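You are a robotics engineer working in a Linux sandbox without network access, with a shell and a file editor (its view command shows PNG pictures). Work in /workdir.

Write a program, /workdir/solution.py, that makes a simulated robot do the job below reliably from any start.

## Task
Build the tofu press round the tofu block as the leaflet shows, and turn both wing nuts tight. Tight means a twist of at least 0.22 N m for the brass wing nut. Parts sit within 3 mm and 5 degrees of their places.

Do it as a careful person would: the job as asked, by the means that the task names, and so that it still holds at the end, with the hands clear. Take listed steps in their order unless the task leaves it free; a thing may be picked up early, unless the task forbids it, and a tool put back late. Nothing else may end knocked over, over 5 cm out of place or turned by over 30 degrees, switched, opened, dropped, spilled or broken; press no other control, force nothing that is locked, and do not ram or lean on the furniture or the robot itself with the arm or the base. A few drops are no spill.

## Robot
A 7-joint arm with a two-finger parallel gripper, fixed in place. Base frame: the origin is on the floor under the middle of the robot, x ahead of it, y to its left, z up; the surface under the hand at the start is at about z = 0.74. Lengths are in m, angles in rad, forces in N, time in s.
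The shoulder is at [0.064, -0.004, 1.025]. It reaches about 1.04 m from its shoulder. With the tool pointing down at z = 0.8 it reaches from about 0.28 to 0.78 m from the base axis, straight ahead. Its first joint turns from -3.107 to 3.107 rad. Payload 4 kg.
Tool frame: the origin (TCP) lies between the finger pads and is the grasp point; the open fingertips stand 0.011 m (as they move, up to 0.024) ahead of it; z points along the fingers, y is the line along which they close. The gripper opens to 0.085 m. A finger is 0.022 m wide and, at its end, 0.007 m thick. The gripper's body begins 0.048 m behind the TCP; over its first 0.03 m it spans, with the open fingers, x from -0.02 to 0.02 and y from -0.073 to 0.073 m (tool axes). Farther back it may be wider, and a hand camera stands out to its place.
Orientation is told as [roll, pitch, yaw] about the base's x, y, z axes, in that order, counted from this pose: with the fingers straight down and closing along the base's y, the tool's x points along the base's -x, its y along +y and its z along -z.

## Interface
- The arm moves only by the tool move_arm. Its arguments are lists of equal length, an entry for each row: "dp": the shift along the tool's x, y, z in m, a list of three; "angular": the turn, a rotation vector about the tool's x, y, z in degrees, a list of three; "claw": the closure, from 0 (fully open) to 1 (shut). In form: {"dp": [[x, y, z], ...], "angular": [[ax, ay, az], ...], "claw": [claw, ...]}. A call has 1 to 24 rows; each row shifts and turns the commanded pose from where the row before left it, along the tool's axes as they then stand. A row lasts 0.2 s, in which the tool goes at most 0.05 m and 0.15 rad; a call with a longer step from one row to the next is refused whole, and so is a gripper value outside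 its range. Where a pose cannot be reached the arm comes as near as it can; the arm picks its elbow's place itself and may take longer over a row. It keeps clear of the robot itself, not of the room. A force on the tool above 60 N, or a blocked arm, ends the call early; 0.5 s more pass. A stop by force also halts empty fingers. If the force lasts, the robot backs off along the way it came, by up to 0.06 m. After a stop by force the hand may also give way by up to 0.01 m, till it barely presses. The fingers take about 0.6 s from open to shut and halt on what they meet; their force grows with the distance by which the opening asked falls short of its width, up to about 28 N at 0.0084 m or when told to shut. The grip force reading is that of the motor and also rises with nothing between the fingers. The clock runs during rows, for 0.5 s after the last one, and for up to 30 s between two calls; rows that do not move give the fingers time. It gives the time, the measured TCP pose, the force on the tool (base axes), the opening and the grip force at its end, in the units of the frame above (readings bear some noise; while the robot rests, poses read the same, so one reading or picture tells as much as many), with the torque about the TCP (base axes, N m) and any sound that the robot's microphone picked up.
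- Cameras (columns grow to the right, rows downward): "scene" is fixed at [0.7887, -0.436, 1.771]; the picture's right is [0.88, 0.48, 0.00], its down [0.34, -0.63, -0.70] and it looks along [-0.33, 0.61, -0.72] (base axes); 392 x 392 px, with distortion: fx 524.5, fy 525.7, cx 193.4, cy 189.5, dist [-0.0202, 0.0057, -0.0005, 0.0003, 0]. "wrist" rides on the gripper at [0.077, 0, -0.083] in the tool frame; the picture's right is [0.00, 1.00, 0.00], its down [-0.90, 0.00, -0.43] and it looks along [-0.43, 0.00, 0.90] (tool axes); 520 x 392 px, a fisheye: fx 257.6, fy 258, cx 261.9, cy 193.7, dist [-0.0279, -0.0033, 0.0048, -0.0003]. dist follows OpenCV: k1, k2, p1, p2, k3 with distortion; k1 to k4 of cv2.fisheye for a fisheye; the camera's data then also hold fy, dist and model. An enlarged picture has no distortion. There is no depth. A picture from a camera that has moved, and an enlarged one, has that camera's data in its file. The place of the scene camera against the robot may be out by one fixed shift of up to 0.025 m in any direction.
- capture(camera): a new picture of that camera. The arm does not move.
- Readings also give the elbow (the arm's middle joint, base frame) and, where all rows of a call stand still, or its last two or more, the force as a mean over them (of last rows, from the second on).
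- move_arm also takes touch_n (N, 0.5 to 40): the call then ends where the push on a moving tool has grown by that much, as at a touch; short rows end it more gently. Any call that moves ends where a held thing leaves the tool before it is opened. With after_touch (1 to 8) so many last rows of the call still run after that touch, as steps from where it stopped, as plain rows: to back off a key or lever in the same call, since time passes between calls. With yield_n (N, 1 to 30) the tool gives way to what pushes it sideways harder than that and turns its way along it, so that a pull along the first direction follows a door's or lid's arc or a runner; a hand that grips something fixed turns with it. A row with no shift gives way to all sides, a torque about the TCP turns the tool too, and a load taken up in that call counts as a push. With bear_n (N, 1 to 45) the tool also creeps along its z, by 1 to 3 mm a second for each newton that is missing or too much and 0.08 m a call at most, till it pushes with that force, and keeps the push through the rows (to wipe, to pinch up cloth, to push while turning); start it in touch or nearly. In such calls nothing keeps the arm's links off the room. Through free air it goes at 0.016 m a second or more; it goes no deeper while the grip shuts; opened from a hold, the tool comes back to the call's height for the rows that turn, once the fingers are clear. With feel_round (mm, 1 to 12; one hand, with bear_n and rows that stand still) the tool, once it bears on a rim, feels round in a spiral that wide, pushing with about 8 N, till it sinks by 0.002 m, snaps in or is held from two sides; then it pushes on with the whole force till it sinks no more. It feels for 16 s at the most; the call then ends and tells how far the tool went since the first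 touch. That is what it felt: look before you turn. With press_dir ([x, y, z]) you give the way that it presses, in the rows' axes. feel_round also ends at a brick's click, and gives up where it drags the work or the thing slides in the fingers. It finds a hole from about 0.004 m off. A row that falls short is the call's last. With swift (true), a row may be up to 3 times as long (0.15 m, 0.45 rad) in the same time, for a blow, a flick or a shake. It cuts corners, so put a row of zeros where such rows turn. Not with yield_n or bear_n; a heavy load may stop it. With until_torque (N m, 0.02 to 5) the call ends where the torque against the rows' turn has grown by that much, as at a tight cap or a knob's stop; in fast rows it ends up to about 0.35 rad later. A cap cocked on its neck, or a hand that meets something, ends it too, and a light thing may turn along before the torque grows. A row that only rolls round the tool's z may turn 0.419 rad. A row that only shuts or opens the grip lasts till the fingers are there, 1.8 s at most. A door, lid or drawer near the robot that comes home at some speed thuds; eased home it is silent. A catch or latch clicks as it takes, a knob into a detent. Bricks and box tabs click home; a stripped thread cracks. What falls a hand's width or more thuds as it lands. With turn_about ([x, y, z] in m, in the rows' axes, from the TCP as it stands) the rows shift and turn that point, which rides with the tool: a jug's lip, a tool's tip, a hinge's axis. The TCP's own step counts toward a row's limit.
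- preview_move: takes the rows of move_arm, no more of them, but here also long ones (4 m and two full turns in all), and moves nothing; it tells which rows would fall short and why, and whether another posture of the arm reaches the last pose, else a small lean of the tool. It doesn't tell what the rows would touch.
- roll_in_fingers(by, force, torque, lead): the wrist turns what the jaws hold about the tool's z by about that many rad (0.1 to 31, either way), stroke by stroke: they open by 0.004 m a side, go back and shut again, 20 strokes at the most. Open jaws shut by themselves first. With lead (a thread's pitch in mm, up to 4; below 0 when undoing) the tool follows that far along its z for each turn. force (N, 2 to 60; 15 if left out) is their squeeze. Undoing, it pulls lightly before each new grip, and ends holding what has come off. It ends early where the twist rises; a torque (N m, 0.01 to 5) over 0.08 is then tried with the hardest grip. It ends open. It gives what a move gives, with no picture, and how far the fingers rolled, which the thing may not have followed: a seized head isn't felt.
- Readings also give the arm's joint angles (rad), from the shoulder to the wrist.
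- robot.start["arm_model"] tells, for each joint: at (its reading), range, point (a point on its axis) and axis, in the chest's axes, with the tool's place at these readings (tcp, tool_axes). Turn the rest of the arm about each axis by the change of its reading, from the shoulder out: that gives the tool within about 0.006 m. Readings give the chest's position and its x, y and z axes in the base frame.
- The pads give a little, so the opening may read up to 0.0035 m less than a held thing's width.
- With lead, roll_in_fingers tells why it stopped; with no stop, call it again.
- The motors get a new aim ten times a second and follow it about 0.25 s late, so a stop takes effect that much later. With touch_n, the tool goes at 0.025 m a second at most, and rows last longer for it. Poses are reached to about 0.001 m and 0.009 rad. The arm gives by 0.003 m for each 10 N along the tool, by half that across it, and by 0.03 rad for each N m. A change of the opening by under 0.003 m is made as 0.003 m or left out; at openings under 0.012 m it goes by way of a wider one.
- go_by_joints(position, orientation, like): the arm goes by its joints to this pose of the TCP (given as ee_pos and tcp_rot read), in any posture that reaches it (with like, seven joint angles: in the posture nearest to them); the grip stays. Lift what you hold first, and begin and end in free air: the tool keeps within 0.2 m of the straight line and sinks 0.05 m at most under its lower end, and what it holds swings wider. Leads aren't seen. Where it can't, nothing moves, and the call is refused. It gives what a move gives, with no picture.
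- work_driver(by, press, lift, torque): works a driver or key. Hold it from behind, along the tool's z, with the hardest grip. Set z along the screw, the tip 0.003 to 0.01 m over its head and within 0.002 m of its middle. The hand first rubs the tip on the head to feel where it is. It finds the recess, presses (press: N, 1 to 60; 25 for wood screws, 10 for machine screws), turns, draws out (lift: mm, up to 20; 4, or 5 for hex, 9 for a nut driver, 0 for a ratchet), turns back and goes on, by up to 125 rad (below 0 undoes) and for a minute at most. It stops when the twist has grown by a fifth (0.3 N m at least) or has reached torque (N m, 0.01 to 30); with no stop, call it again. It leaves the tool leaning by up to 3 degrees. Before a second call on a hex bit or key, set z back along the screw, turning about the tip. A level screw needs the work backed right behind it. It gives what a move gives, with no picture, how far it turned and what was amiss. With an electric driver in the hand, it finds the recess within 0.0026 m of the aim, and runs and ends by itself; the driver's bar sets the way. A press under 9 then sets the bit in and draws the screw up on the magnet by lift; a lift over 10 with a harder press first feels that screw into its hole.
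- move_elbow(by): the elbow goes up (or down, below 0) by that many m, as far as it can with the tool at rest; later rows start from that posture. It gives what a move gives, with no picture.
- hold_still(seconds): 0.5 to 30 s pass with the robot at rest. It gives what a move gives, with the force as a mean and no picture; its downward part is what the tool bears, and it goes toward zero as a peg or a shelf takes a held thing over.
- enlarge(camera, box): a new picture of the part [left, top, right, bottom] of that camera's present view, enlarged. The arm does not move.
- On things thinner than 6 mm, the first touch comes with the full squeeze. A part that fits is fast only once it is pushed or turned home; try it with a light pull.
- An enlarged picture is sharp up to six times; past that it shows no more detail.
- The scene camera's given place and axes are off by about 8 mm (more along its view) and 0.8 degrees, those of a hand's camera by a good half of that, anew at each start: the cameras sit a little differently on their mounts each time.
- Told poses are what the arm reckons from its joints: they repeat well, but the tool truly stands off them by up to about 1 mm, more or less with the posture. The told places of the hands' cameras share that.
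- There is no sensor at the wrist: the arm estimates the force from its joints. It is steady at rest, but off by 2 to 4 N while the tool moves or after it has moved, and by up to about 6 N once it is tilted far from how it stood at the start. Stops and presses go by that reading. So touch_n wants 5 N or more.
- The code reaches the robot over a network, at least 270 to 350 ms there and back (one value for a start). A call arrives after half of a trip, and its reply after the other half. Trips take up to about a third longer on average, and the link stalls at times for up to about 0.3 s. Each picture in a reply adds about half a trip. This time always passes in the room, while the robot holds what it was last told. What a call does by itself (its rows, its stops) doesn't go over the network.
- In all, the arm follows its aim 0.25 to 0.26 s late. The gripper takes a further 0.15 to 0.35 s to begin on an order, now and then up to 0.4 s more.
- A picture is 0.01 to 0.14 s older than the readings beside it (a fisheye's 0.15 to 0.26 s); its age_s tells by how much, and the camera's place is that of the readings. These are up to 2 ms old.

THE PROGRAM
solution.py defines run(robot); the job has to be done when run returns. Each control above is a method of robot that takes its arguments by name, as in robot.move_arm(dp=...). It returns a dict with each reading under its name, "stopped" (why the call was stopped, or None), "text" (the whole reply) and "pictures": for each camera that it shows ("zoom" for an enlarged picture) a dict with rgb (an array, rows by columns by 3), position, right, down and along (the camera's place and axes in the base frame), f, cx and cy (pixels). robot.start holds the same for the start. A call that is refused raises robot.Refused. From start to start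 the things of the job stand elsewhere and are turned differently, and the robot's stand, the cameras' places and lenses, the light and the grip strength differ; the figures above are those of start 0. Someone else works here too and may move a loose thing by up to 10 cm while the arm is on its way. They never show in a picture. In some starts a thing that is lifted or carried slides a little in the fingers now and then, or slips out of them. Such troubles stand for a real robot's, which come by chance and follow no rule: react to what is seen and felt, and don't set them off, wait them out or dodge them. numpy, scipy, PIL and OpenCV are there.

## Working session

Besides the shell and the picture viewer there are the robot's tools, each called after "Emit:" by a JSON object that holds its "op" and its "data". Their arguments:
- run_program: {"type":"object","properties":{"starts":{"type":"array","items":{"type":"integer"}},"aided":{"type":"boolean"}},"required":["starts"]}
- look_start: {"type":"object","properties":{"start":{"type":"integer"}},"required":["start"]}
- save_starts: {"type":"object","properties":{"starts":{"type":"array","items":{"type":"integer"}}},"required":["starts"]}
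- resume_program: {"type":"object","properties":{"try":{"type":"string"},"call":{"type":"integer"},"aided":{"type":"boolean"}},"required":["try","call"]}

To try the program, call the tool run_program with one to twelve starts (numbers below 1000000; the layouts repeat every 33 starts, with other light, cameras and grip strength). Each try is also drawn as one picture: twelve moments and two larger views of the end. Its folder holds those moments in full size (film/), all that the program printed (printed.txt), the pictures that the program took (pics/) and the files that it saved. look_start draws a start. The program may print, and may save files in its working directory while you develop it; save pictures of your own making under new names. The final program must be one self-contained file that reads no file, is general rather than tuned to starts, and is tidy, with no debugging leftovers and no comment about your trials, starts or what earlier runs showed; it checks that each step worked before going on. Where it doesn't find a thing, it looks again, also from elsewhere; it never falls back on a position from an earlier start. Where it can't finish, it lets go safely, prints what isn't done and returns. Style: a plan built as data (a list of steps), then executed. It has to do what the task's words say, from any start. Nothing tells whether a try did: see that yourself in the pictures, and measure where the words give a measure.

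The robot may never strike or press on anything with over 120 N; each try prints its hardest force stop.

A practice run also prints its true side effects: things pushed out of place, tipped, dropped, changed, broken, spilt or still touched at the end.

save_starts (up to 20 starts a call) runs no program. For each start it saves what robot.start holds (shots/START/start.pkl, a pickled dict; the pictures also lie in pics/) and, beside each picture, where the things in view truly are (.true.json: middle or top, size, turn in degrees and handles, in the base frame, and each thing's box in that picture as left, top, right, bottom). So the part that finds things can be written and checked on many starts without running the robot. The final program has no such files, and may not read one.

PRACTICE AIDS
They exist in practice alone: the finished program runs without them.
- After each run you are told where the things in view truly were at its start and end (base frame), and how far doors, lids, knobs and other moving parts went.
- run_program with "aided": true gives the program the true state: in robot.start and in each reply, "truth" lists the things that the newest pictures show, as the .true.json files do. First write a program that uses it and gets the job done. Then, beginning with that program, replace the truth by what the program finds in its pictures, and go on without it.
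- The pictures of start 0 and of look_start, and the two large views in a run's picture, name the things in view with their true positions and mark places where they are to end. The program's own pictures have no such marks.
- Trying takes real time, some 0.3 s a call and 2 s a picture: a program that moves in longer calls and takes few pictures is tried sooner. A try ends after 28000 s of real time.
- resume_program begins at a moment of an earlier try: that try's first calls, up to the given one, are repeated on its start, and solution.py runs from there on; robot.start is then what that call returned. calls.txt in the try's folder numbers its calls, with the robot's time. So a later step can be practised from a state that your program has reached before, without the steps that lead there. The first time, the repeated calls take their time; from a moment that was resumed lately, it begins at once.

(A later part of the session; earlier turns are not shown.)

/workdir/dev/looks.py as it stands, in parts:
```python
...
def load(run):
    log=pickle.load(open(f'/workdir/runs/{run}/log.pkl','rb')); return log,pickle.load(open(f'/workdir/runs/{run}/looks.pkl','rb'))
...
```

Emit:
{"op": "run_program", "data": {"starts": [16,17,18,19,20,21], "aided": true}}

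```text
start 16: the program ran to its end; ended at 2017 s after 984 calls; force stops 0; side effects: none; picture: runs/038_start16/film.png
truly, at the start (base frame, m): steel press bed middle [0.528, 0.129, 0.805], turned -23.0 degrees; slatted drain board middle [0.492, -0.118, 0.747], turned 75.0 degrees; firm tofu block middle [0.349, -0.181, 0.765], turned -109.0 degrees; long side board middle [0.638, 0.342, 0.78], turned -82.0 degrees; long side board middle [0.688, 0.348, 0.78], turned -82.0 degrees; short end board middle [0.539, 0.328, 0.776], turned -82.0 degrees; short end board middle [0.589, 0.335, 0.776], turned -82.0 degrees; press lid middle [0.607, -0.255, 0.755], turned -45.0 degrees; dark cross bar middle [0.734, -0.283, 0.747], turned -82.0 degrees; brass wing nut middle [0.338, 0.052, 0.749], turned 132.0 degrees; brass wing nut middle [0.533, 0.459, 0.749], turned 95.0 degrees; blue tofu dish middle [0.349, -0.181, 0.745], turned -106.0 degrees
truly, at the end (base frame, m): steel press bed middle [0.528, 0.129, 0.805], turned -23.0 degrees; long side board middle [0.543, 0.162, 0.788], turned 157.0 degrees; long side board middle [0.514, 0.096, 0.788], turned -23.0 degrees; short end board middle [0.578, 0.108, 0.792], turned -113.0 degrees; short end board middle [0.479, 0.149, 0.792], turned -113.0 degrees; press lid middle [0.528, 0.129, 0.828], turned -23.0 degrees; dark cross bar middle [0.529, 0.129, 0.851], turned -23.0 degrees; brass wing nut middle [0.609, 0.094, 0.87], turned 59.0 degrees; brass wing nut middle [0.447, 0.163, 0.87], turned 90.0 degrees; board rack middle [0.613, 0.338, 0.749], turned -82.0 degrees; leaflet middle [0.845, 0.106, 0.873], turned -93.0 degrees
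While fitting the tofu: the tofu is not between the fingers.
A wing nut is down on the bar with a twist of 0.52 N m.
A wing nut is down on the bar with a twist of 0.76 N m.
The press is built and both wing nuts are tight.

start 17: the program ran to its end; ended at 1947 s after 941 calls; force stops 0; side effects: none; picture: runs/038_start17/film.png
truly, at the start (base frame, m): steel press bed middle [0.515, 0.165, 0.805], turned 27.0 degrees; slatted drain board middle [0.62, -0.012, 0.747], turned -132.0 degrees; firm tofu block middle [0.448, -0.145, 0.765], turned -94.0 degrees; long side board middle [0.521, 0.364, 0.78], turned -88.0 degrees; long side board middle [0.571, 0.365, 0.78], turned -88.0 degrees; short end board middle [0.421, 0.361, 0.776], turned -88.0 degrees; short end board middle [0.471, 0.362, 0.776], turned -88.0 degrees; press lid middle [0.45, -0.314, 0.755], turned 163.0 degrees; dark cross bar middle [0.644, -0.21, 0.747], turned 78.0 degrees; brass wing nut middle [0.3, 0.309, 0.749], turned 147.0 degrees; brass wing nut middle [0.625, 0.36, 0.749], turned 105.0 degrees; board rack middle [0.496, 0.363, 0.749], turned -88.0 degrees
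truly, at the end (base frame, m): steel press bed middle [0.515, 0.165, 0.805], turned 27.0 degrees; firm tofu block middle [0.517, 0.164, 0.792], turned 27.0 degrees; long side board middle [0.5, 0.197, 0.788], turned -153.0 degrees; long side board middle [0.532, 0.133, 0.788], turned -153.0 degrees; short end board middle [0.564, 0.189, 0.792], turned 117.0 degrees; short end board middle [0.467, 0.141, 0.792], turned 116.0 degrees; press lid middle [0.516, 0.165, 0.828], turned -153.0 degrees; dark cross bar middle [0.516, 0.166, 0.851], turned -154.0 degrees; brass wing nut middle [0.594, 0.205, 0.87], turned 100.0 degrees; brass wing nut middle [0.437, 0.126, 0.87], turned 90.0 degrees; board rack middle [0.496, 0.363, 0.749], turned -88.0 degrees; blue tofu dish middle [0.448, -0.145, 0.745], turned -91.0 degrees; leaflet middle [0.845, 0.086, 0.873], turned -90.0 degrees
While fitting the tofu: the tofu slipped out of the fingers.
The tofu does not sit right yet.
A wing nut is down on the bar with a twist of 0.36 N m.
A wing nut is down on the bar with a twist of 0.50 N m.
The press is built and both wing nuts are tight.

start 18: the program ran to its end; ended at 1377 s after 577 calls; force stops 0; side effects: none; picture: runs/038_start18/film.png
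truly, at the start (base frame, m): steel press bed middle [0.45, 0.106, 0.805], turned 101.0 degrees; slatted drain board middle [0.446, -0.062, 0.747], turned -165.0 degrees; firm tofu block middle [0.36, -0.231, 0.765], turned -102.0 degrees; long side board middle [0.636, 0.312, 0.78], turned -87.0 degrees; long side board middle [0.686, 0.315, 0.78], turned -87.0 degrees; short end board middle [0.536, 0.308, 0.776], turned -87.0 degrees; short end board middle [0.586, 0.31, 0.776], turned -87.0 degrees; press lid middle [0.518, -0.307, 0.755], turned -60.0 degrees; dark cross bar middle [0.563, -0.075, 0.747], turned 91.0 degrees; brass wing nut middle [0.352, 0.283, 0.749], turned 115.0 degrees; brass wing nut middle [0.484, 0.459, 0.749], turned -161.0 degrees; board rack middle [0.611, 0.311, 0.749], turned -87.0 degrees
truly, at the end (base frame, m): steel press bed middle [0.45, 0.106, 0.805], turned 101.0 degrees; slatted drain board middle [0.45, 0.107, 0.765], turned -79.0 degrees; firm tofu block middle [0.45, 0.106, 0.792], turned 101.0 degrees; long side board middle [0.621, 0.131, 0.774], turned -180.0 degrees; long side board middle [0.481, 0.34, 0.746], turned -87.0 degrees; short end board middle [0.541, 0.307, 0.776], turned -87.0 degrees; short end board middle [0.587, 0.309, 0.776], turned -87.0 degrees; press lid middle [0.518, -0.307, 0.755], turned -60.0 degrees; dark cross bar middle [0.563, -0.075, 0.747], turned 91.0 degrees; brass wing nut middle [0.352, 0.283, 0.749], turned 115.0 degrees; brass wing nut middle [0.484, 0.459, 0.749], turned -161.0 degrees; board rack middle [0.612, 0.311, 0.749], turned -87.0 degrees
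While fitting the first long board: the long board slipped out of the fingers.
While fitting the first long board: the long board slipped out of the fingers.
While fitting the first long board: the long board can be neither gripped nor pushed.
While fitting the first long board: the long board had to be pushed free.
While fitting the first long board: the long board slipped out of the fingers.
While fitting the first long board: the long board slipped out of the fingers.
While fitting the first long board: the arm was stopped: stopped in row 5: the held thing left the tool; the commanded pose is now the measured one.
While fitting the first long board: the long board is not where it was.
Not done: fitting the first long board; fitting the second long board; fitting the first short board; fitting the second short board; fitting the lid; fitting the cross bar; fitting the first wing nut; tightening the first wing nut; fitting the second wing nut; tightening the second wing nut; checking the finished press.

start 19: the program ran to its end; ended at 2462 s after 1110 calls; force stops 0; side effects: none; picture: runs/038_start19/film.png
truly, at the start (base frame, m): steel press bed middle [0.262, 0.46, 0.805], turned -138.0 degrees; slatted drain board middle [0.513, 0.561, 0.747], turned -24.0 degrees; firm tofu block middle [0.446, 0.193, 0.765], turned -45.0 degrees; long side board middle [0.183, 0.605, 0.78], turned -41.0 degrees; long side board middle [0.216, 0.643, 0.78], turned -41.0 degrees; short end board middle [0.117, 0.53, 0.776], turned -41.0 degrees; short end board middle [0.15, 0.567, 0.776], turned -41.0 degrees; press lid middle [0.572, 0.276, 0.755], turned -54.0 degrees; dark cross bar middle [0.65, 0.355, 0.747], turned -48.0 degrees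; brass wing nut middle [0.324, 0.319, 0.749], turned -22.0 degrees; brass wing nut middle [0.139, 0.739, 0.749], turned -109.0 degrees; board rack middle [0.166, 0.586, 0.749], turned -41.0 degrees; blue tofu dish middle [0.446, 0.193, 0.745], turned -42.0 degrees
truly, at the end (base frame, m): steel press bed middle [0.262, 0.46, 0.805], turned -138.0 degrees; long side board middle [0.238, 0.487, 0.788], turned -139.0 degrees; long side board middle [0.285, 0.433, 0.788], turned -139.0 degrees; short end board middle [0.302, 0.496, 0.792], turned -49.0 degrees; short end board middle [0.221, 0.424, 0.792], turned -48.0 degrees; press lid middle [0.262, 0.46, 0.828], turned 42.0 degrees; dark cross bar middle [0.262, 0.46, 0.851], turned 42.0 degrees; brass wing nut middle [0.327, 0.518, 0.87], turned 144.0 degrees; brass wing nut middle [0.196, 0.401, 0.87], turned 145.0 degrees; board rack middle [0.166, 0.586, 0.749], turned -41.0 degrees
While fitting the tofu: the tofu slipped out of the fingers.
While fitting the tofu: the tofu slipped out of the fingers.
While fitting the tofu: the tofu is not between the fingers.
A wing nut is down on the bar with a twist of 0.39 N m.
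While fitting the second wing nut: the wing nut is not where it was.
A wing nut is down on the bar with a twist of 0.53 N m.
The press is built and both wing nuts are tight.

start 20: the program ran to its end; ended at 2083 s after 980 calls; force stops 0; side effects: none; picture: runs/038_start20/film.png
truly, at the start (base frame, m): steel press bed middle [0.419, 0.296, 0.805], turned -5.0 degrees; slatted drain board middle [0.732, 0.163, 0.747], turned 116.0 degrees; firm tofu block middle [0.412, 0.057, 0.765], turned -78.0 degrees; long side board middle [0.497, 0.485, 0.78], turned -111.0 degrees; long side board middle [0.543, 0.467, 0.78], turned -111.0 degrees; short end board middle [0.403, 0.521, 0.776], turned -111.0 degrees; short end board middle [0.45, 0.503, 0.776], turned -111.0 degrees; press lid middle [0.686, -0.221, 0.755], turned -4.0 degrees; dark cross bar middle [0.582, -0.012, 0.747], turned -75.0 degrees; brass wing nut middle [0.537, 0.171, 0.749], turned 121.0 degrees; brass wing nut middle [0.637, 0.255, 0.749], turned 55.0 degrees; blue tofu dish middle [0.412, 0.057, 0.745], turned -75.0 degrees; board rack middle [0.473, 0.494, 0.749], turned -111.0 degrees
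truly, at the end (base frame, m): steel press bed middle [0.419, 0.296, 0.805], turned -5.0 degrees; long side board middle [0.416, 0.261, 0.788], turned 175.0 degrees; long side board middle [0.423, 0.332, 0.788], turned 175.0 degrees; short end board middle [0.366, 0.302, 0.792], turned -95.0 degrees; short end board middle [0.474, 0.292, 0.792], turned -95.0 degrees; press lid middle [0.42, 0.297, 0.828], turned -5.0 degrees; dark cross bar middle [0.419, 0.297, 0.851], turned -5.0 degrees; brass wing nut middle [0.332, 0.305, 0.87], turned 116.0 degrees; brass wing nut middle [0.507, 0.288, 0.87], turned 86.0 degrees; board rack middle [0.473, 0.494, 0.749], turned -111.0 degrees; blue tofu dish middle [0.412, 0.057, 0.745], turned -75.0 degrees
While fitting the tofu: the tofu is not between the fingers.
A wing nut is down on the bar with a twist of 0.52 N m.
While fitting the second wing nut: the wing nut slipped out of the fingers.
While fitting the second wing nut: the wing nut is not where it was.
A wing nut is down on the bar with a twist of 0.48 N m.
The press is built and both wing nuts are tight.

start 21: the program ran to its end; ended at 2233 s after 1103 calls; force stops 0; side effects: none; picture: runs/038_start21/film.png
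truly, at the start (base frame, m): steel press bed middle [0.339, 0.492, 0.805], turned -42.0 degrees; slatted drain board middle [0.468, 0.572, 0.747], turned -48.0 degrees; firm tofu block middle [0.427, 0.229, 0.765], turned -19.0 degrees; long side board middle [0.188, 0.694, 0.78], turned -67.0 degrees; long side board middle [0.234, 0.713, 0.78], turned -67.0 degrees; short end board middle [0.096, 0.655, 0.776], turned -67.0 degrees; short end board middle [0.142, 0.674, 0.776], turned -67.0 degrees; press lid middle [0.621, 0.157, 0.755], turned 70.0 degrees; dark cross bar middle [0.57, 0.389, 0.747], turned 95.0 degrees; brass wing nut middle [0.348, 0.629, 0.749], turned -64.0 degrees; brass wing nut middle [0.225, 0.345, 0.749], turned -49.0 degrees; board rack middle [0.165, 0.684, 0.749], turned -67.0 degrees
truly, at the end (base frame, m): steel press bed middle [0.339, 0.492, 0.805], turned -42.0 degrees; long side board middle [0.364, 0.519, 0.788], turned -42.0 degrees; long side board middle [0.316, 0.465, 0.788], turned 138.0 degrees; short end board middle [0.38, 0.456, 0.792], turned -132.0 degrees; short end board middle [0.3, 0.528, 0.792], turned -132.0 degrees; press lid middle [0.34, 0.493, 0.828], turned 138.0 degrees; dark cross bar middle [0.34, 0.493, 0.851], turned 138.0 degrees; brass wing nut middle [0.274, 0.551, 0.87], turned 138.0 degrees; brass wing nut middle [0.404, 0.433, 0.87], turned 104.0 degrees; leaflet middle [0.645, 0.668, 0.873], turned -37.0 degrees; board rack middle [0.168, 0.685, 0.749], turned -67.0 degrees; blue tofu dish middle [0.427, 0.229, 0.745], turned -16.0 degrees
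While fitting the tofu: the tofu is not between the fingers.
While fitting the first wing nut: the wing nut is not where it was.
A wing nut is down on the bar with a twist of 0.53 N m.
While fitting the second wing nut: the wing nut slipped out of the fingers.
While fitting the second wing nut: the wing nut slipped out of the fingers.
While fitting the first wing nut: there is no wing nut to be had.
While fitting the first wing nut: there is no wing nut to be had.
A wing nut is down on the bar with a twist of 0.44 N m.
A wing nut is down on the bar with a twist of 0.51 N m.
The press is built and both wing nuts are tight.
```

```bash
cd /workdir && cat dev/sum.sh; awk '/STEP fitting the first long/{p=1} p' runs/038_start18/note.txt | grep -vE "posture|cand |confirm|seated" | cut -c1-210 | head -120
```

```text
#!/bin/bash
# short digest of a run's notes
grep -E "${2:-STEP|TROUBLE|lower stopped|  down|feel| move |shove|REFUSED|survey|Trace|Error|found}" /workdir/runs/$1/note.txt | sed -e 's/stopped in row \([0-9]*\): the force[^[]*/r\1 /' | awk '{ if ($1=="move") print " move",$2,$3,$4,$5; else if ($1=="feel") print " feel",$2,$3,$4; else print }' | cut -c1-${3:-130}
STEP fitting the first long board 162
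 move long board True 0.33 9.0 [636.4, 310.78, 746.36, -0.3, -0.57, 92.94] [414.38, 98.0, 753.92, -0.11, -0.02, 100.93] [9.0, -0.0, 77.27, -180.0, 0.0, 0.0]
  measure #16 long board 0.93 [0.4, 0.09, 0.1, 0.2, 0.24, -0.44]
  grip long board 12.2 None [1.21, 0.6, 1.36]
TROUBLE the long board slipped out of the fingers 172
  found long board 1.59 [630.64, 310.13, 755.29, -41.49, 39.61, -80.83]
  found lid 0.85 [715.96, 309.44, 744.17, 0.21, -0.3, -87.43]
  found long board 1.26 [696.6, 313.96, 812.25, 130.09, -124.36, 0.04]
  review #17
  found lid 1.55 [517.1, -307.76, 740.06, -0.25, -0.4, 120.15]
  review #18
STEP fitting the first long board 243
 move long board False 20.49 9.0 [696.6, 313.96, 812.25, 130.09, -124.36, 0.04] [620.0, 96.0, 812.0, -69.28, -69.28, -69.28] [-3.87, 0.0, -19.01, -46.59, -0.0, 173.87]
  measure #19 long board 0.78 [-0.23, -0.33, 0.08, -0.01, 0.01, -0.03]
  grip long board 12.8 None [0.51, -1.58, -1.3]
TROUBLE the long board slipped out of the fingers 253
  found long board 1.83 [746.75, 321.58, 743.04, -43.65, -46.02, 84.38]
  found long board 1.34 [754.0, 322.08, 735.94, 44.41, -41.8, -79.67]
  review #20
STEP fitting the first long board 280
TROUBLE the long board can be neither gripped nor pushed 280
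  found long board 1.81 [628.82, 309.67, 763.4, 67.63, 71.57, 71.2]
  found rack 1.25 [612.18, 309.22, 738.35, 0.21, 0.43, 93.03]
  review #21
STEP fitting the first long board 305
 shove long board [753.94, 321.78, 736.1, 44.32, -41.88, -79.71] [725.91, 233.3, 769.98, 127.28, 127.28, -0.0] [725.91, 283.3, 769.98, 127.28, 127.28, -0.0]
  measure #22 long board 0.77 [0.83, -3.44, 5.15, 0.0, -0.08, 0.14]
 shove long board [747.8, 320.64, 736.17, 44.21, -41.98, -79.62] [719.77, 231.21, 766.24, 127.28, 127.28, -0.0] [719.77, 281.21, 766.24, 127.28, 127.28, -0.0]
  measure #23 long board 0.78 [-0.2, 0.04, -0.37, 0.04, -0.15, 0.18]
  lower stopped stopped in row 9: the force on the tool changed by as much as was asked; the commanded pose now lies on the row's line, as far along as the tool got [-1.2, -0.5, 0.5] [0.69, 1.13, -3.16, -0.63, 
TROUBLE the long board had to be pushed free 318
  found long board 1.92 [763.13, 366.43, 744.14, -56.05, -58.92, 78.48]
  review #24
STEP fitting the first long board 344
 move long board False 18.8 9.0 [627.77, 310.03, 763.29, 67.4, 71.95, 71.62] [620.0, 96.0, 812.0, -69.28, 69.28, 69.28] [-43.91, 15.91, 34.0, -41.77, 100.84, -100.84]
  measure #25 long board 1.0 [0.43, -0.13, -0.54, -0.05, -0.03, 0.21]
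  grip long board 67.8 None [1.31, -1.24, -2.18]
  measure #26 long board 0.99 [0.81, 0.22, -0.07, 0.09, -0.12, 0.08]
REFUSED go_by_joints it found no way there; nothing moved
TROUBLE the long board slipped out of the fingers 365
  found long board 1.92 [624.47, 96.72, 811.23, -69.4, 69.23, 69.35]
  review #27
STEP fitting the first long board 391
 move long board False 7.54 9.0 [624.48, 96.72, 811.19, -69.41, 69.23, 69.35] [620.0, 130.0, 740.0, 0.0, 0.0, 0.0] [-1.16, 0.0, 51.16, 166.3, 0.0, 68.88]
  measure #28 long board 0.97 [-0.2, 0.03, -0.81, 0.15, -0.21, -0.04]
  grip long board 12.2 None [-1.84, 2.9, 3.94]
  measure #29 long board 1.0 [1.1, -0.07, -0.73, 0.03, -1.58, 0.11]
  measure #30 long board 1.0 [-0.01, -0.04, 0.01, 0.01, -0.01, -0.05]
  measure #31 long board 1.0 [-0.01, -0.01, 0.01, -0.0, -0.01, -0.01]
  measure #32 long board 0.98 [0.04, 0.04, 0.03, -0.05, 0.0, 0.09]
 move long board False 30.88 9.0 [763.13, 366.43, 744.14, -56.05, -58.92, 78.48] [459.44, 377.0, 812.0, 110.4, 29.58, -110.4] [20.09, -15.91, 34.0, -84.92, 35.18, -35.18]
  measure #33 long board 0.99 [0.59, -0.15, 0.45, -0.02, -0.06, 0.12]
  grip long board 69.4 None [1.22, -1.32, -3.69]
  measure #34 long board 0.98 [4.69, 3.69, -2.07, 6.49, -6.69, 0.29]
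TROUBLE the long board slipped out of the fingers 432
  found long board 1.9 [711.94, 350.84, 763.62, 69.59, -68.73, -68.46]
  review #35
STEP fitting the first long board 457
 move long board False 19.11 9.0 [711.93, 350.83, 763.64, 69.58, -68.73, -68.45] [413.0, 389.44, 812.0, 90.73, -52.38, 90.73] [11.91, 15.91, 34.0, 84.92, -35.18, -35.18]
  measure #36 long board 1.0 [-0.17, -0.04, 0.48, -0.08, 0.02, -0.05]
  grip long board 67.8 None [1.07, -1.72, -2.89]
  measure #37 long board 0.98 [-0.86, -0.55, 0.15, -0.1, -0.02, -0.2]
  measure #38 long board 0.88 [0.01, -0.05, -0.02, -0.04, 0.02, -0.01]
  measure #39 long board 0.89 [0.01, -0.01, -0.01, -0.02, 0.01, -0.01]
  measure #40 long board 0.99 [-0.15, -0.05, 0.42, -0.04, -0.0, -0.1]
 move long board False 7.81 9.0 [413.44, 389.62, 811.85, 90.73, -52.32, 90.63] [430.0, 360.0, 740.0, -0.0, -0.0, -150.0] [1.16, 0.0, 51.16, -0.0, -135.0, -0.0]
TROUBLE the arm was stopped: stopped in row 5: the held thing left the tool; the commanded pose is now the measured one 491
  found long board 1.91 [371.82, 457.45, 746.16, 56.63, 86.08, 86.12]
  review #41
STEP fitting the first long board 515
 move long board False 18.23 9.0 [371.82, 457.45, 746.16, 56.63, 86.08, 86.12] [459.44, 343.0, 812.0, -110.4, 29.58, 110.4] [7.58, 15.58, 34.0, -29.58, 110.4, -110.4]
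  measure #42 long board 0.95 [0.66, -0.52, -0.35, -0.0, -0.03, -0.13]
  grip long board 67.8 None [1.29, -1.26, -1.37]
  measure #43 long board 0.99 [-0.06, -0.27, -0.14, 0.08, -0.06, 0.06]
  measure #44 long board 0.99 [-0.03, 0.01, 0.03, 0.02, 0.01, 0.02]
  measure #45 long board 0.98 [-0.01, 0.04, 0.01, 0.02, -0.0, 0.02]
  measure #46 long board 0.96 [0.22, 0.57, 0.03, -0.03, 0.01, 0.06]
 move long board False 7.82 9.0 [459.06, 342.58, 811.78, -110.44, 29.62, 110.44] [430.0, 360.0, 740.0, 0.0, 0.0, 30.0] [-1.16, 0.0, 51.16, 166.3, 0.0, 68.88]
  measure #47 long board 0.06 [-0.14, -2.49, 3.63, -1.81, -0.08, 0.01]
TROUBLE the long board is not where it was 550
  found long board 1.89 [515.7, 340.27, 745.57, 70.68, -66.87, -66.6]
  found short board 1.48 [535.81, 304.79, 746.59, 7.74, 8.24, 92.73]
  review #48
```

View /workdir/runs/038_start18/film.png

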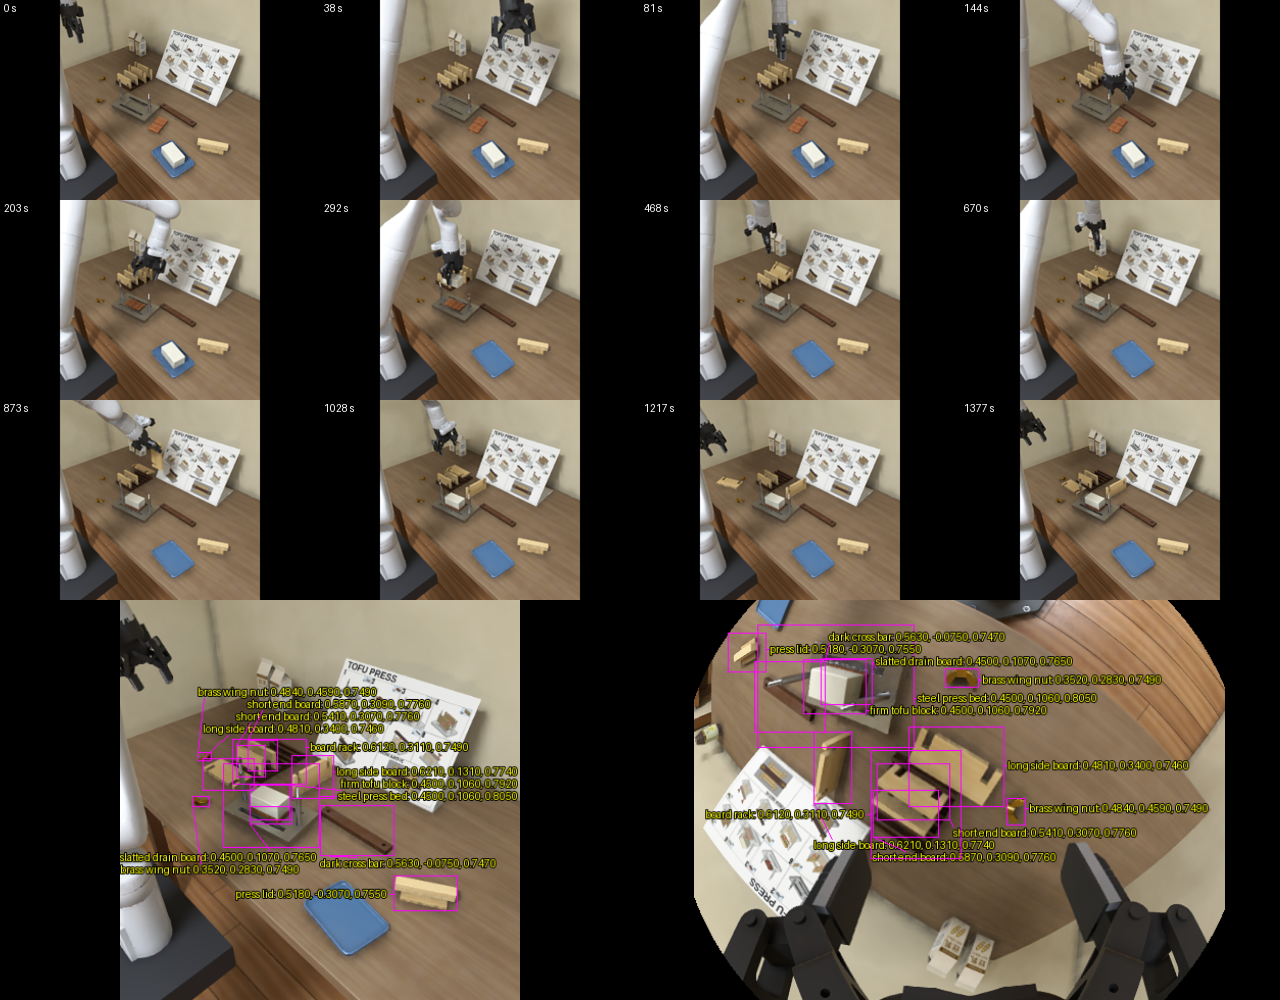

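```bash
cd /workdir/dev && cat > calls.py <<'E'
import sys,pickle,numpy as np
log=pickle.load(open(f'/workdir/runs/{sys.argv[1]}/log.pkl','rb')); pat=sys.argv[2]
for rng in sys.argv[3:]:
  a,b=map(int,rng.split('-')); print('--')
  for i in range(a,min(b+1,len(log))):
    n,k,r=log[i]
    if isinstance(r,str): print(i,n,r); continue
    t=[(np.round(np.array(x['centre'])*1e3).astype(int).tolist(),x['yaw'],x['tilt']) for x in r.get('truth') or [] if pat in x['name']]
    if 'ee_pos' not in r: print(i,n,t); continue
    print(i,n[:7],len(k.get('dp',[])),'claw %.2f'%k['claw'][0] if 'claw' in k else '',{x:k[x] for x in k if x in('touch_n','bear_n')} or '',np.round(np.array(r['ee_pos'])*1e3).astype(int).tolist(),np.round(np.degrees(r['tcp_rot'])).astype(int).tolist(),'op',r['opening'],'gf',r['gripper_force'],'F',r['wrist_force'],(r['stopped'] or '')[:60],r.get('sound') or '',t)
E
python3 calls.py 038_start18 long 168-172 249-253 355-365 484-491 | cut -c1-260
```

```text
--
168 move_ar 3 claw 0.65  [635, 320, 864] [0, 0, -87] op 0.0301 gf 0.1 F [0.5, -1.1, 1.5]   [([636, 312, 780], -87.0, 0), ([686, 315, 780], -87.0, 0)]
169 move_ar 12 claw 0.65 {'touch_n': 9} [635, 320, 824] [0, 0, -87] op 0.0301 gf 0.1 F [1.3, 0.6, 1.3]   [([636, 312, 780], -87.0, 0), ([686, 315, 780], -87.0, 0)]
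170 move_ar 1 claw 1.00  [635, 320, 824] [0, 0, -87] op 0.0122 gf 26.1 F [1.1, 0.6, 1.5]   [([636, 312, 780], -87.0, 1), ([686, 315, 780], -87.0, 0)]
171 move_ar 10 claw 1.00  [635, 320, 869] [1, 0, -87] op 0.0 gf 20.0 F [0.8, -0.3, 0.7] stopped in row 5: the held thing left the tool; the commande  [([657, 313, 777], -87.0, 52), ([691, 315, 780], -87.0, 10)]
172 move_ar 1 claw 0.65  [635, 320, 869] [0, 0, -87] op 0.0301 gf 0.0 F [0.9, -0.2, 0.5]   [([657, 313, 777], -87.0, 52), ([691, 315, 780], -87.0, 11)]
--
249 move_ar 3 claw 0.65  [697, 318, 871] [0, 30, -87] op 0.0301 gf 0.1 F [1.6, -2.3, -2.2]   [([657, 313, 777], -87.0, 52), ([691, 315, 780], -87.0, 11)]
250 move_ar 12 claw 0.65 {'touch_n': 9} [697, 318, 831] [0, 30, -87] op 0.0294 gf 0.0 F [0.9, -1.5, -1.6]   [([657, 313, 777], -87.0, 52), ([691, 315, 780], -87.0, 11)]
251 move_ar 1 claw 1.00  [697, 318, 832] [0, 30, -88] op 0.0128 gf 25.9 F [0.1, -1.4, -1.1]   [([658, 313, 777], -87.0, 53), ([691, 315, 780], -87.0, 11)]
252 move_ar 10 claw 1.00  [696, 318, 891] [0, 30, -87] op 0.0 gf 20.9 F [1.6, -0.4, -2.3] stopped in row 7: the held thing left the tool; the commande  [([663, 313, 764], -87.0, 90), ([718, 322, 762], -87.0, 58)]
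253 move_ar 1 claw 0.65  [696, 318, 891] [0, 30, -87] op 0.0301 gf 0.1 F [1.5, -0.8, -2.4]   [([663, 313, 764], -87.0, 90), ([718, 322, 762], -87.0, 58)]
--
355 move_ar 1 claw 1.00  [664, 268, 780] [0, -45, 94] op 0.0678 gf 26.4 F [1.3, -1.2, -2.7]   [([661, 314, 764], -87.0, 90), ([730, 367, 755], -87.0, 73)]
356 move_ar 6 claw 1.00  [664, 268, 814] [0, -45, 94] op 0.0678 gf 25.9 F [1.3, -0.7, -2.4]   [([662, 314, 798], -87.0, 90), ([730, 367, 755], -87.0, 73)]
357 enlarge [([662, 314, 798], -87.0, 90), ([730, 367, 755], -87.0, 73)]
358 enlarge [([662, 314, 798], -87.0, 90), ([730, 367, 755], -87.0, 73)]
359 move_ar 15 claw 1.00  [608, 188, 980] [-46, -7, 129] op 0.0678 gf 25.9 F [-0.8, -0.9, -1.0]   [([621, 226, 952], -88.0, 45), ([730, 367, 755], -87.0, 73)]
360 move_ar 15 claw 1.00  [603, 130, 1013] [0, 45, -180] op 0.0678 gf 26.3 F [-3.0, -1.4, 2.1]   [([623, 131, 969], 180.0, 90), ([730, 367, 755], -87.0, 73)]
361 move_ar 3 claw 1.00  [603, 130, 1013] [0, 45, -180] op 0.0678 gf 25.8 F [-3.0, -1.4, 2.0]   [([623, 131, 969], -179.0, 90), ([730, 367, 755], -87.0, 73)]
362 go_by_joints it found no way there; nothing moved
363 move_ar 3 claw 1.00  [603, 130, 1012] [0, 45, -180] op 0.0678 gf 25.6 F [-3.6, -0.6, 1.8]   [([623, 131, 967], -180.0, 90), ([730, 367, 755], -87.0, 73)]
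364 move_ar 7 claw 1.00  [603, 130, 918] [0, 45, -179] op 0.0 gf 21.0 F [-3.1, 0.4, 1.9] stopped in row 4: the held thing left the tool; the commande  [([626, 132, 812], 0.0, 90), ([730, 367, 755], -87.0, 73)]
365 move_ar 1 claw 0.00  [603, 130, 918] [0, 45, -180] op 0.0848 gf 0.1 F [-3.2, 1.4, 0.9]   [([624, 132, 812], -180.0, 90), ([730, 367, 755], -87.0, 73)]
--
484 move_ar 4 claw 1.00 {'touch_n': 9} [415, 352, 825] [0, 45, -150] op 0.0678 gf 25.4 F [-1.1, -1.4, 0.1]   [([621, 131, 774], -180.0, 0), ([430, 361, 813], 177.0, 90)]
485 move_ar 1 claw 0.00  [415, 352, 825] [0, 45, -150] op 0.0848 gf 0.1 F [-1.0, -1.3, 0.5]   [([621, 131, 774], -180.0, 0), ([430, 361, 812], -150.0, 90)]
486 move_ar 8 claw 0.00  [415, 352, 885] [0, 45, -150] op 0.0848 gf 0.0 F [-0.4, -0.7, 0.0]   [([621, 131, 774], -180.0, 0), ([430, 361, 812], 30.0, 90)]
487 enlarge [([621, 131, 774], -180.0, 0), ([430, 361, 812], -150.0, 90)]
488 enlarge [([621, 131, 774], -180.0, 0), ([430, 361, 812], -150.0, 90)]
489 move_ar 1 claw 0.65  [415, 352, 884] [0, 45, -150] op 0.0678 gf 25.8 F [-1.1, -0.3, 0.3]   [([621, 131, 774], -180.0, 0), ([430, 362, 812], 6.0, 90)]
490 move_ar 16 claw 0.65  [418, 351, 922] [-15, 39, -167] op 0.0461 gf 2.9 F [-1.0, -0.8, -1.1] stopped in row 5: the held thing left the tool; the commande  [([621, 131, 774], -180.0, 0), ([401, 472, 749], 114.0, 91)]
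491 move_ar 8 claw 0.65  [418, 351, 982] [-15, 39, -167] op 0.0301 gf 0.0 F [-0.5, -0.6, -0.6]   [([621, 131, 774], -180.0, 0), ([402, 473, 746], 113.0, 90)]
```

```bash
cd /workdir && for s in 16 19 20 21; do echo == $s; grep -B3 -A8 "TROUBLE the tofu is not betw" runs/038_start$s/note.txt | grep -vE "posture|cand |confirm|seated" | cut -c1-200; done; grep -h "grip tofu" runs/03[568]*/note.txt | cut -c1-40 | tr '\n' ' '
```

```text
== 16
  measure #9 tofu 1.0 [0.24, -0.47, -0.34, 0.09, 0.07, 0.34]
  grip tofu 45.9 None [-0.14, -0.11, 1.08]
TROUBLE the tofu is not between the fingers 116
== 19
  measure #14 tofu 0.99 [0.1, -0.03, -0.43, -0.01, 0.2, 0.04]
  grip tofu 43.5 None [-0.78, 0.49, 0.85]
TROUBLE the tofu is not between the fingers 254
== 20
  measure #9 tofu 0.99 [-0.35, -0.0, -0.32, -0.1, -0.21, 0.19]
  grip tofu 45.9 None [-0.09, -0.66, -0.14]
TROUBLE the tofu is not between the fingers 116
== 21
  measure #9 tofu 1.0 [0.0, -0.36, -0.06, 0.08, 0.03, 0.02]
  grip tofu 44.4 None [-1.15, -0.77, 1.34]
TROUBLE the tofu is not between the fingers 116
  grip tofu 47.5 None [0.23, 0.05, 0.37]   grip tofu 46.7 None [1.34, -0.27, 1.66   grip tofu 48.1 stopped in row 1: the h   grip tofu 47.3 None [1.06, -0.45, 0.14   grip tofu 48.0 None [1.85, -0.37, -0.4   grip tofu 48.0 None [1.77, 0.78, 0.37]   grip tofu 47.3 None [0.77, 0.22, 2.6]   grip tofu 41.3 None [2.52, 1.39, 2.35]   grip tofu 47.5 None [0.91, 1.71, 1.51]   grip tofu 47.5 stopped in row 1: the h   grip tofu 48.0 stopped in row 1: the h   grip tofu 46.8 None [-2.15, 3.64, 1.44   grip tofu 48.4 None [1.28, 1.08, -0.59   grip tofu 48.0 None [-1.27, 1.46, -0.3   grip tofu 45.9 None [-0.14, -0.11, 1.0   grip tofu 47.5 None [0.49, 0.94, 0.39]   grip tofu 49.9 stopped in row 1: the h   grip tofu 48.8 stopped in row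 1: the h   grip tofu 48.3 stopped in row 1: the h   grip tofu 47.7 stopped in row 1: the h   grip tofu 48.4 None [0.21, -0.17, 0.75   grip tofu 48.4 None [-2.0, -0.7, 3.05]   grip tofu 43.5 None [-0.78, 0.49, 0.85   grip tofu 48.4 None [-1.03, 0.98, 2.5]   grip tofu 45.9 None [-0.09, -0.66, -0.   grip tofu 48.0 None [0.47, 1.59, 0.19]   grip tofu 44.4 None [-1.15, -0.77, 1.3   grip tofu 48.1 None [0.21, 0.02, 1.57] 
```

```bash
cd /workdir && awk '/STEP fitting the second wing/{p=1} p' runs/038_start21/note.txt | grep -vE "posture|cand |confirm|stroke|steady" | cut -c1-200 | head -90
```

```text
STEP fitting the second wing nut 712
 move wing nut False 19.12 9.0 [359.27, 633.88, 748.34, 79.44, -50.45, -50.41] [550.39, 386.0, 749.0, 80.93, -46.72, -46.72] [0.0, 13.94, 18.65, 69.28, 69.28, -69.28]
  measure #82 wing nut 0.99 [0.04, 0.07, 0.14, 0.01, 0.24, 0.03]
  grip wing nut 45.9 None [0.27, -1.16, 0.21]
  measure #83 wing nut 1.0 [0.05, 0.06, 0.07, 0.01, -0.01, 0.0]
  measure #84 wing nut 1.0 [0.05, 0.01, 0.01, 0.01, 0.01, -0.0]
  measure #85 wing nut 1.0 [0.03, 0.0, -0.01, 0.01, 0.01, -0.0]
  measure #86 wing nut 0.85 [-2.31, 0.0, -0.38, -0.16, -0.34, 12.28]
 move wing nut False 9.65 9.0 [549.56, 388.68, 749.0, 74.19, -54.53, -37.59] [540.0, 380.0, 740.0, -0.0, -0.0, -150.0] [-0.0, 15.41, 26.1, 100.84, 100.84, -41.77]
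  measure #87 wing nut 0.89 [-0.27, -0.01, 0.05, 0.04, 0.99, 0.01]
  grip wing nut 45.9 None [1.12, -1.19, -0.05]
TROUBLE the wing nut slipped out of the fingers 742
  found wing nut 1.48 [534.19, 373.81, 753.39, -75.32, -103.34, 63.32]
  seated wing nut 0.07 [0.79, 0.78, 0.78, 0.78] [87.9, -0.01, 117.88, -0.1, -0.04, 150.94]
  review #88
STEP fitting the second wing nut 767
 move wing nut False 9.83 9.0 [534.2, 373.81, 753.41, -75.33, -103.32, 63.29] [540.0, 380.0, 740.0, 0.0, 0.0, 30.0] [0.0, -14.24, 28.04, -105.7, 105.7, 35.88]
  measure #89 wing nut 0.97 [0.03, 0.02, -0.05, 0.0, 0.0, -0.0]
  grip wing nut 45.9 None [2.75, -2.26, 1.8]
  measure #90 wing nut 0.97 [-0.18, -2.66, 1.69, -24.72, 0.63, 0.11]
TROUBLE the wing nut slipped out of the fingers 782
  found wing nut 1.6 [580.73, 314.01, 748.84, 31.81, -108.85, -108.77]
  seated wing nut 0.07 [0.79, 0.82, 0.78, 0.81] [87.55, -0.01, 117.5, 1.76, 0.28, 149.9]
  review #91
STEP fitting the second wing nut 806
 move wing nut False 8.86 9.0 [580.75, 314.01, 748.83, 31.9, -108.8, -108.71] [540.0, 380.0, 740.0, 0.0, 0.0, 120.0] [-0.0, 16.18, 24.03, 95.85, -95.85, 47.27]
  measure #92 wing nut 0.93 [-0.21, 0.1, -0.31, -0.0, -0.45, -0.01]
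  grip wing nut 45.9 None [0.07, 1.03, -0.05]
  measure #93 wing nut 0.85 [-0.19, 1.35, 1.37, 1.67, -0.03, -0.08]
  measure #94 wing nut 0.87 [-0.01, -0.02, 0.01, 0.0, -0.01, -0.02]
  measure #95 wing nut 0.88 [0.0, -0.01, 0.01, 0.0, -0.01, -0.02]
  measure #96 wing nut 0.97 [-0.05, -0.7, -0.02, -0.05, 0.01, 0.05]
 move wing nut True 0.21 9.0 [539.84, 379.13, 739.98, -0.04, -0.04, 120.05] [274.49, 550.77, 865.01, 0.09, -0.05, 167.85] [-0.0, -0.0, 23.54, -127.28, 127.28, 0.0]
  measure #97 wing nut 0.89 [-0.05, -0.61, -0.02, -0.1, 0.01, 0.57]
  grip wing nut 45.5 None [1.14, -1.38, 2.12]
  measure #98 wing nut 0.96 [-0.22, -0.03, 0.57, -0.39, 0.02, -0.02]
  measure #99 wing nut 0.93 [-0.01, -0.0, -0.0, 0.01, -0.01, 0.01]
  bed #100 [0.22, 0.1, -0.45, 0.01, -0.07, 0.08] 0.89 [0.02, 0.0, -0.0, 0.0, 0.0, -0.0] 0.99
  bed #101 [-0.12, 0.09, -0.04, -0.0, 0.0, 0.03] 0.95 [0.03, 0.01, 0.0, 0.0, 0.01, -0.01] 0.99
  at entry [0.34, 0.03, 10.71, -0.01, 0.03, -0.07] 0.7 end 0.0
  bed #102 [0.12, -0.16, 0.03, 0.0, -0.0, -0.07] 0.96 [0.02, -0.06, -0.04, -0.01, 0.01, -0.01] 1.12
  down 0.0 [0.35, -0.59, 1.44, -0.13, -0.08, -0.01] [0.32, 1.82, -0.14]
  seated wing nut 0.06 [0.9, 0.89, 0.89, 0.89] [-88.08, 0.16, 124.61, 0.02, 0.01, -150.15]
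  seated wing nut 0.07 [0.79, 0.78, 0.82, 0.8] [88.11, 0.2, 116.28, -0.11, -1.08, 150.62]
  review #103
STEP fitting the first wing nut 861
TROUBLE there is no wing nut to be had 861
  seated cross bar 0.07 [0.87, 0.88, 0.87, 0.88] [0.1, 0.09, 103.33, -1.92, -0.02, 0.11]
  seated wing nut 0.06 [0.8, 0.82, 0.83, 0.81] [-87.27, -0.17, 124.74, 2.48, -1.13, -150.79]
  review #104
STEP fitting the first wing nut 885
TROUBLE there is no wing nut to be had 885
  seated cross bar 0.07 [0.91, 0.91, 0.91, 0.91] [-0.24, 0.37, 104.11, -1.81, -0.04, 0.12]
  seated wing nut 0.06 [0.75, 0.82, 0.83, 0.81] [-87.84, 0.94, 125.57, 2.4, 2.68, -149.78]
  review #105
STEP fitting the first wing nut 909
  seated wing nut 0.06 [0.78, 0.9, 0.88, 0.89] [-88.2, 0.14, 124.51, 0.19, 0.3, -150.42]
  seated wing nut 0.07 [0.88, 0.86, 0.87, 0.86] [87.91, 0.18, 117.14, -0.18, -1.1, 150.93]
  review #106
STEP tightening the first wing nut 929
  stance [0.0, 0.0, 90.0] 0.51
  nut #107 0.86 [0.33, -0.45, 0.43, -0.0, 0.01, -0.07] 117.57
  felt -0.14 [0.95] 0.81
  nut #108 0.95 [0.28, -0.25, -0.13, -0.0, 0.0, 5.63] 118.05
STEP tightening the second wing nut 954
  stance [0.0, 0.0, 90.0] 0.54
  nut #109 0.97 [0.08, -0.45, 0.29, 0.01, 0.0, -1.38] 124.8
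  felt -0.02 [0.75] 0.73
  felt -0.22 [0.19, 0.24, 0.88] 0.66
  nut #110 0.89 [0.29, -0.59, -0.68, -0.0, 0.01, 5.9] 117.14
STEP checking the finished press 1078
  seated wing nut 0.07 [0.84, 0.82, 0.82, 0.83] [-88.22, 0.33, 117.3, 0.22, 0.05, -179.98]
  seated wing nut 0.07 [0.78, 0.78, 0.78, 0.86] [88.1, 0.06, 116.5, -0.39, -0.05, 145.9]
  review #111
```

```bash
cd /workdir/dev && python3 calls.py 038_start16 tofu 112-116 | cut -c1-200; python3 - <<'E'
import pickle,glob,numpy as np
for run in sorted(glob.glob('/workdir/runs/038_*')+glob.glob('/workdir/runs/036_start1[1-3]')):
    log=pickle.load(open(run+'/log.pkl','rb'))
    for i,(n,k,r) in enumerate(log):
        if n=='move_arm' and len(k['claw'])==1 and abs(k['claw'][0]-(1-47/85.3))<.002:
            print(run[-11:],i,'before',log[i-1][2].get('opening'),'dt %.1f'%(r['clock']-log[i-1][2]['clock']),[(x[2]['opening'],x[2]['gripper_force']) for x in log[i:i+8] if not isinstance(x[2],str) and 'opening' in x[2]][:4],(r['stopped'] or '')[:35])
E
```

```text
--
112 move_ar 3 claw 0.18  [349, -180, 812] [0, 0, 71] op 0.0705 gf 0.3 F [1.3, -0.5, 2.1]   [([349, -181, 765], -109.0, 0), ([349, -181, 745], -106.0, 0)]
113 move_ar 12 claw 0.18 {'touch_n': 9} [349, -181, 772] [0, 0, 71] op 0.0705 gf 0.0 F [0.1, 0.4, 0.8]   [([349, -181, 765], -109.0, 0), ([349, -181, 745], -106.0, 0)]
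114 move_ar 1 claw 0.45  [349, -180, 772] [0, 0, 71] op 0.0459 gf 4.5 F [-0.3, -1.4, 0.8]   [([348, -181, 765], -109.0, 0), ([349, -181, 745], -106.0, 0)]
115 move_ar 1 claw 0.18  [348, -180, 772] [0, 0, 71] op 0.0699 gf 0.0 F [-0.9, -0.3, -0.1]   [([348, -181, 765], -109.0, 0), ([349, -181, 745], -106.0, 0)]
116 move_ar 8 claw 0.18  [349, -180, 832] [0, 0, 71] op 0.0699 gf 0.1 F [0.8, -0.1, 0.9]   [([348, -181, 765], -109.0, 0), ([349, -181, 745], -106.0, 0)]
036_start11 231 before 0.0703 dt 2.3 [(0.048, 2.8), (0.0475, 2.7), (0.0703, 0.0), (0.0703, 0.0)] 
036_start11 268 before 0.0703 dt 2.6 [(0.048, 2.5), (0.048, 2.2), (0.0475, 2.0), (0.0475, 1.8)] 
036_start12 117 before 0.0705 dt 2.0 [(0.0473, 0.4), (0.0475, 2.5), (0.0695, 0.0), (0.0695, 0.1)] 
036_start12 151 before 0.0705 dt 2.1 [(0.0413, 12.0), (0.07, 0.2), (0.07, 0.0), (0.0853, 0.0)] 
036_start12 184 before 0.06 dt 1.5 [(0.0475, 1.6), (0.0475, 1.7), (0.0475, 1.1), (0.0475, 1.3)] 
036_start13 201 before 0.0704 dt 2.4 [(0.0475, 2.0), (0.0475, 2.6), (0.0475, 2.0), (0.0475, 2.2)] stopped in row 1: the held thing le
038_start16 114 before 0.0705 dt 1.4 [(0.0459, 4.5), (0.0699, 0.0), (0.0699, 0.1), (0.0848, 0.0)] 
038_start16 145 before 0.0699 dt 1.9 [(0.0475, 2.6), (0.0475, 1.9), (0.0475, 2.5), (0.0475, 2.0)] 
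038_start17 109 before 0.0704 dt 2.2 [(0.0499, 5.3), (0.0467, 0.0), (0.0704, 0.0), (0.0704, 0.0)] stopped in row 1: the held thing le
038_start17 149 before 0.0704 dt 2.1 [(0.0488, 5.4), (0.0472, 1.8), (0.0472, 2.0), (0.0472, 1.9)] stopped in row 1: the held thing le
038_start17 201 before 0.0701 dt 2.4 [(0.0483, 4.3), (0.0472, 2.7), (0.0472, 3.0), (0.0472, 2.3)] stopped in row 1: the held thing le
038_start18 117 before 0.0704 dt 2.4 [(0.0477, 1.5), (0.0477, 1.7), (0.0477, 1.6), (0.0477, 1.0)] stopped in row 1: the held thing le
038_start19 176 before 0.0705 dt 1.5 [(0.0484, 2.5), (0.0476, 0.9), (0.0696, 0.0), (0.0696, 0.0)] 
038_start19 215 before 0.0705 dt 1.5 [(0.0484, 1.8), (0.0563, 1.7), (0.0745, 0.0), (0.0745, 0.1)] 
038_start19 252 before 0.0705 dt 2.4 [(0.0435, 12.9), (0.0699, 0.1), (0.0699, 0.0), (0.0853, 0.0)] 
038_start19 284 before 0.0699 dt 1.4 [(0.0484, 3.1), (0.0481, 1.9), (0.0481, 1.8), (0.0481, 1.7)] 
038_start20 114 before 0.0704 dt 1.7 [(0.0459, 3.9), (0.0701, 0.0), (0.0701, 0.0), (0.0849, 0.1)] 
038_start20 151 before 0.0701 dt 1.6 [(0.048, 2.6), (0.0477, 1.4), (0.0477, 2.1), (0.0477, 2.0)] 
038_start21 114 before 0.0703 dt 2.3 [(0.0444, 0.0), (0.0699, 0.0), (0.0699, 0.0), (0.0851, 0.1)] 
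038_start21 145 before 0.0699 dt 1.5 [(0.0481, 2.9), (0.0481, 1.6), (0.0481, 2.2), (0.0481, 1.9)] 
```

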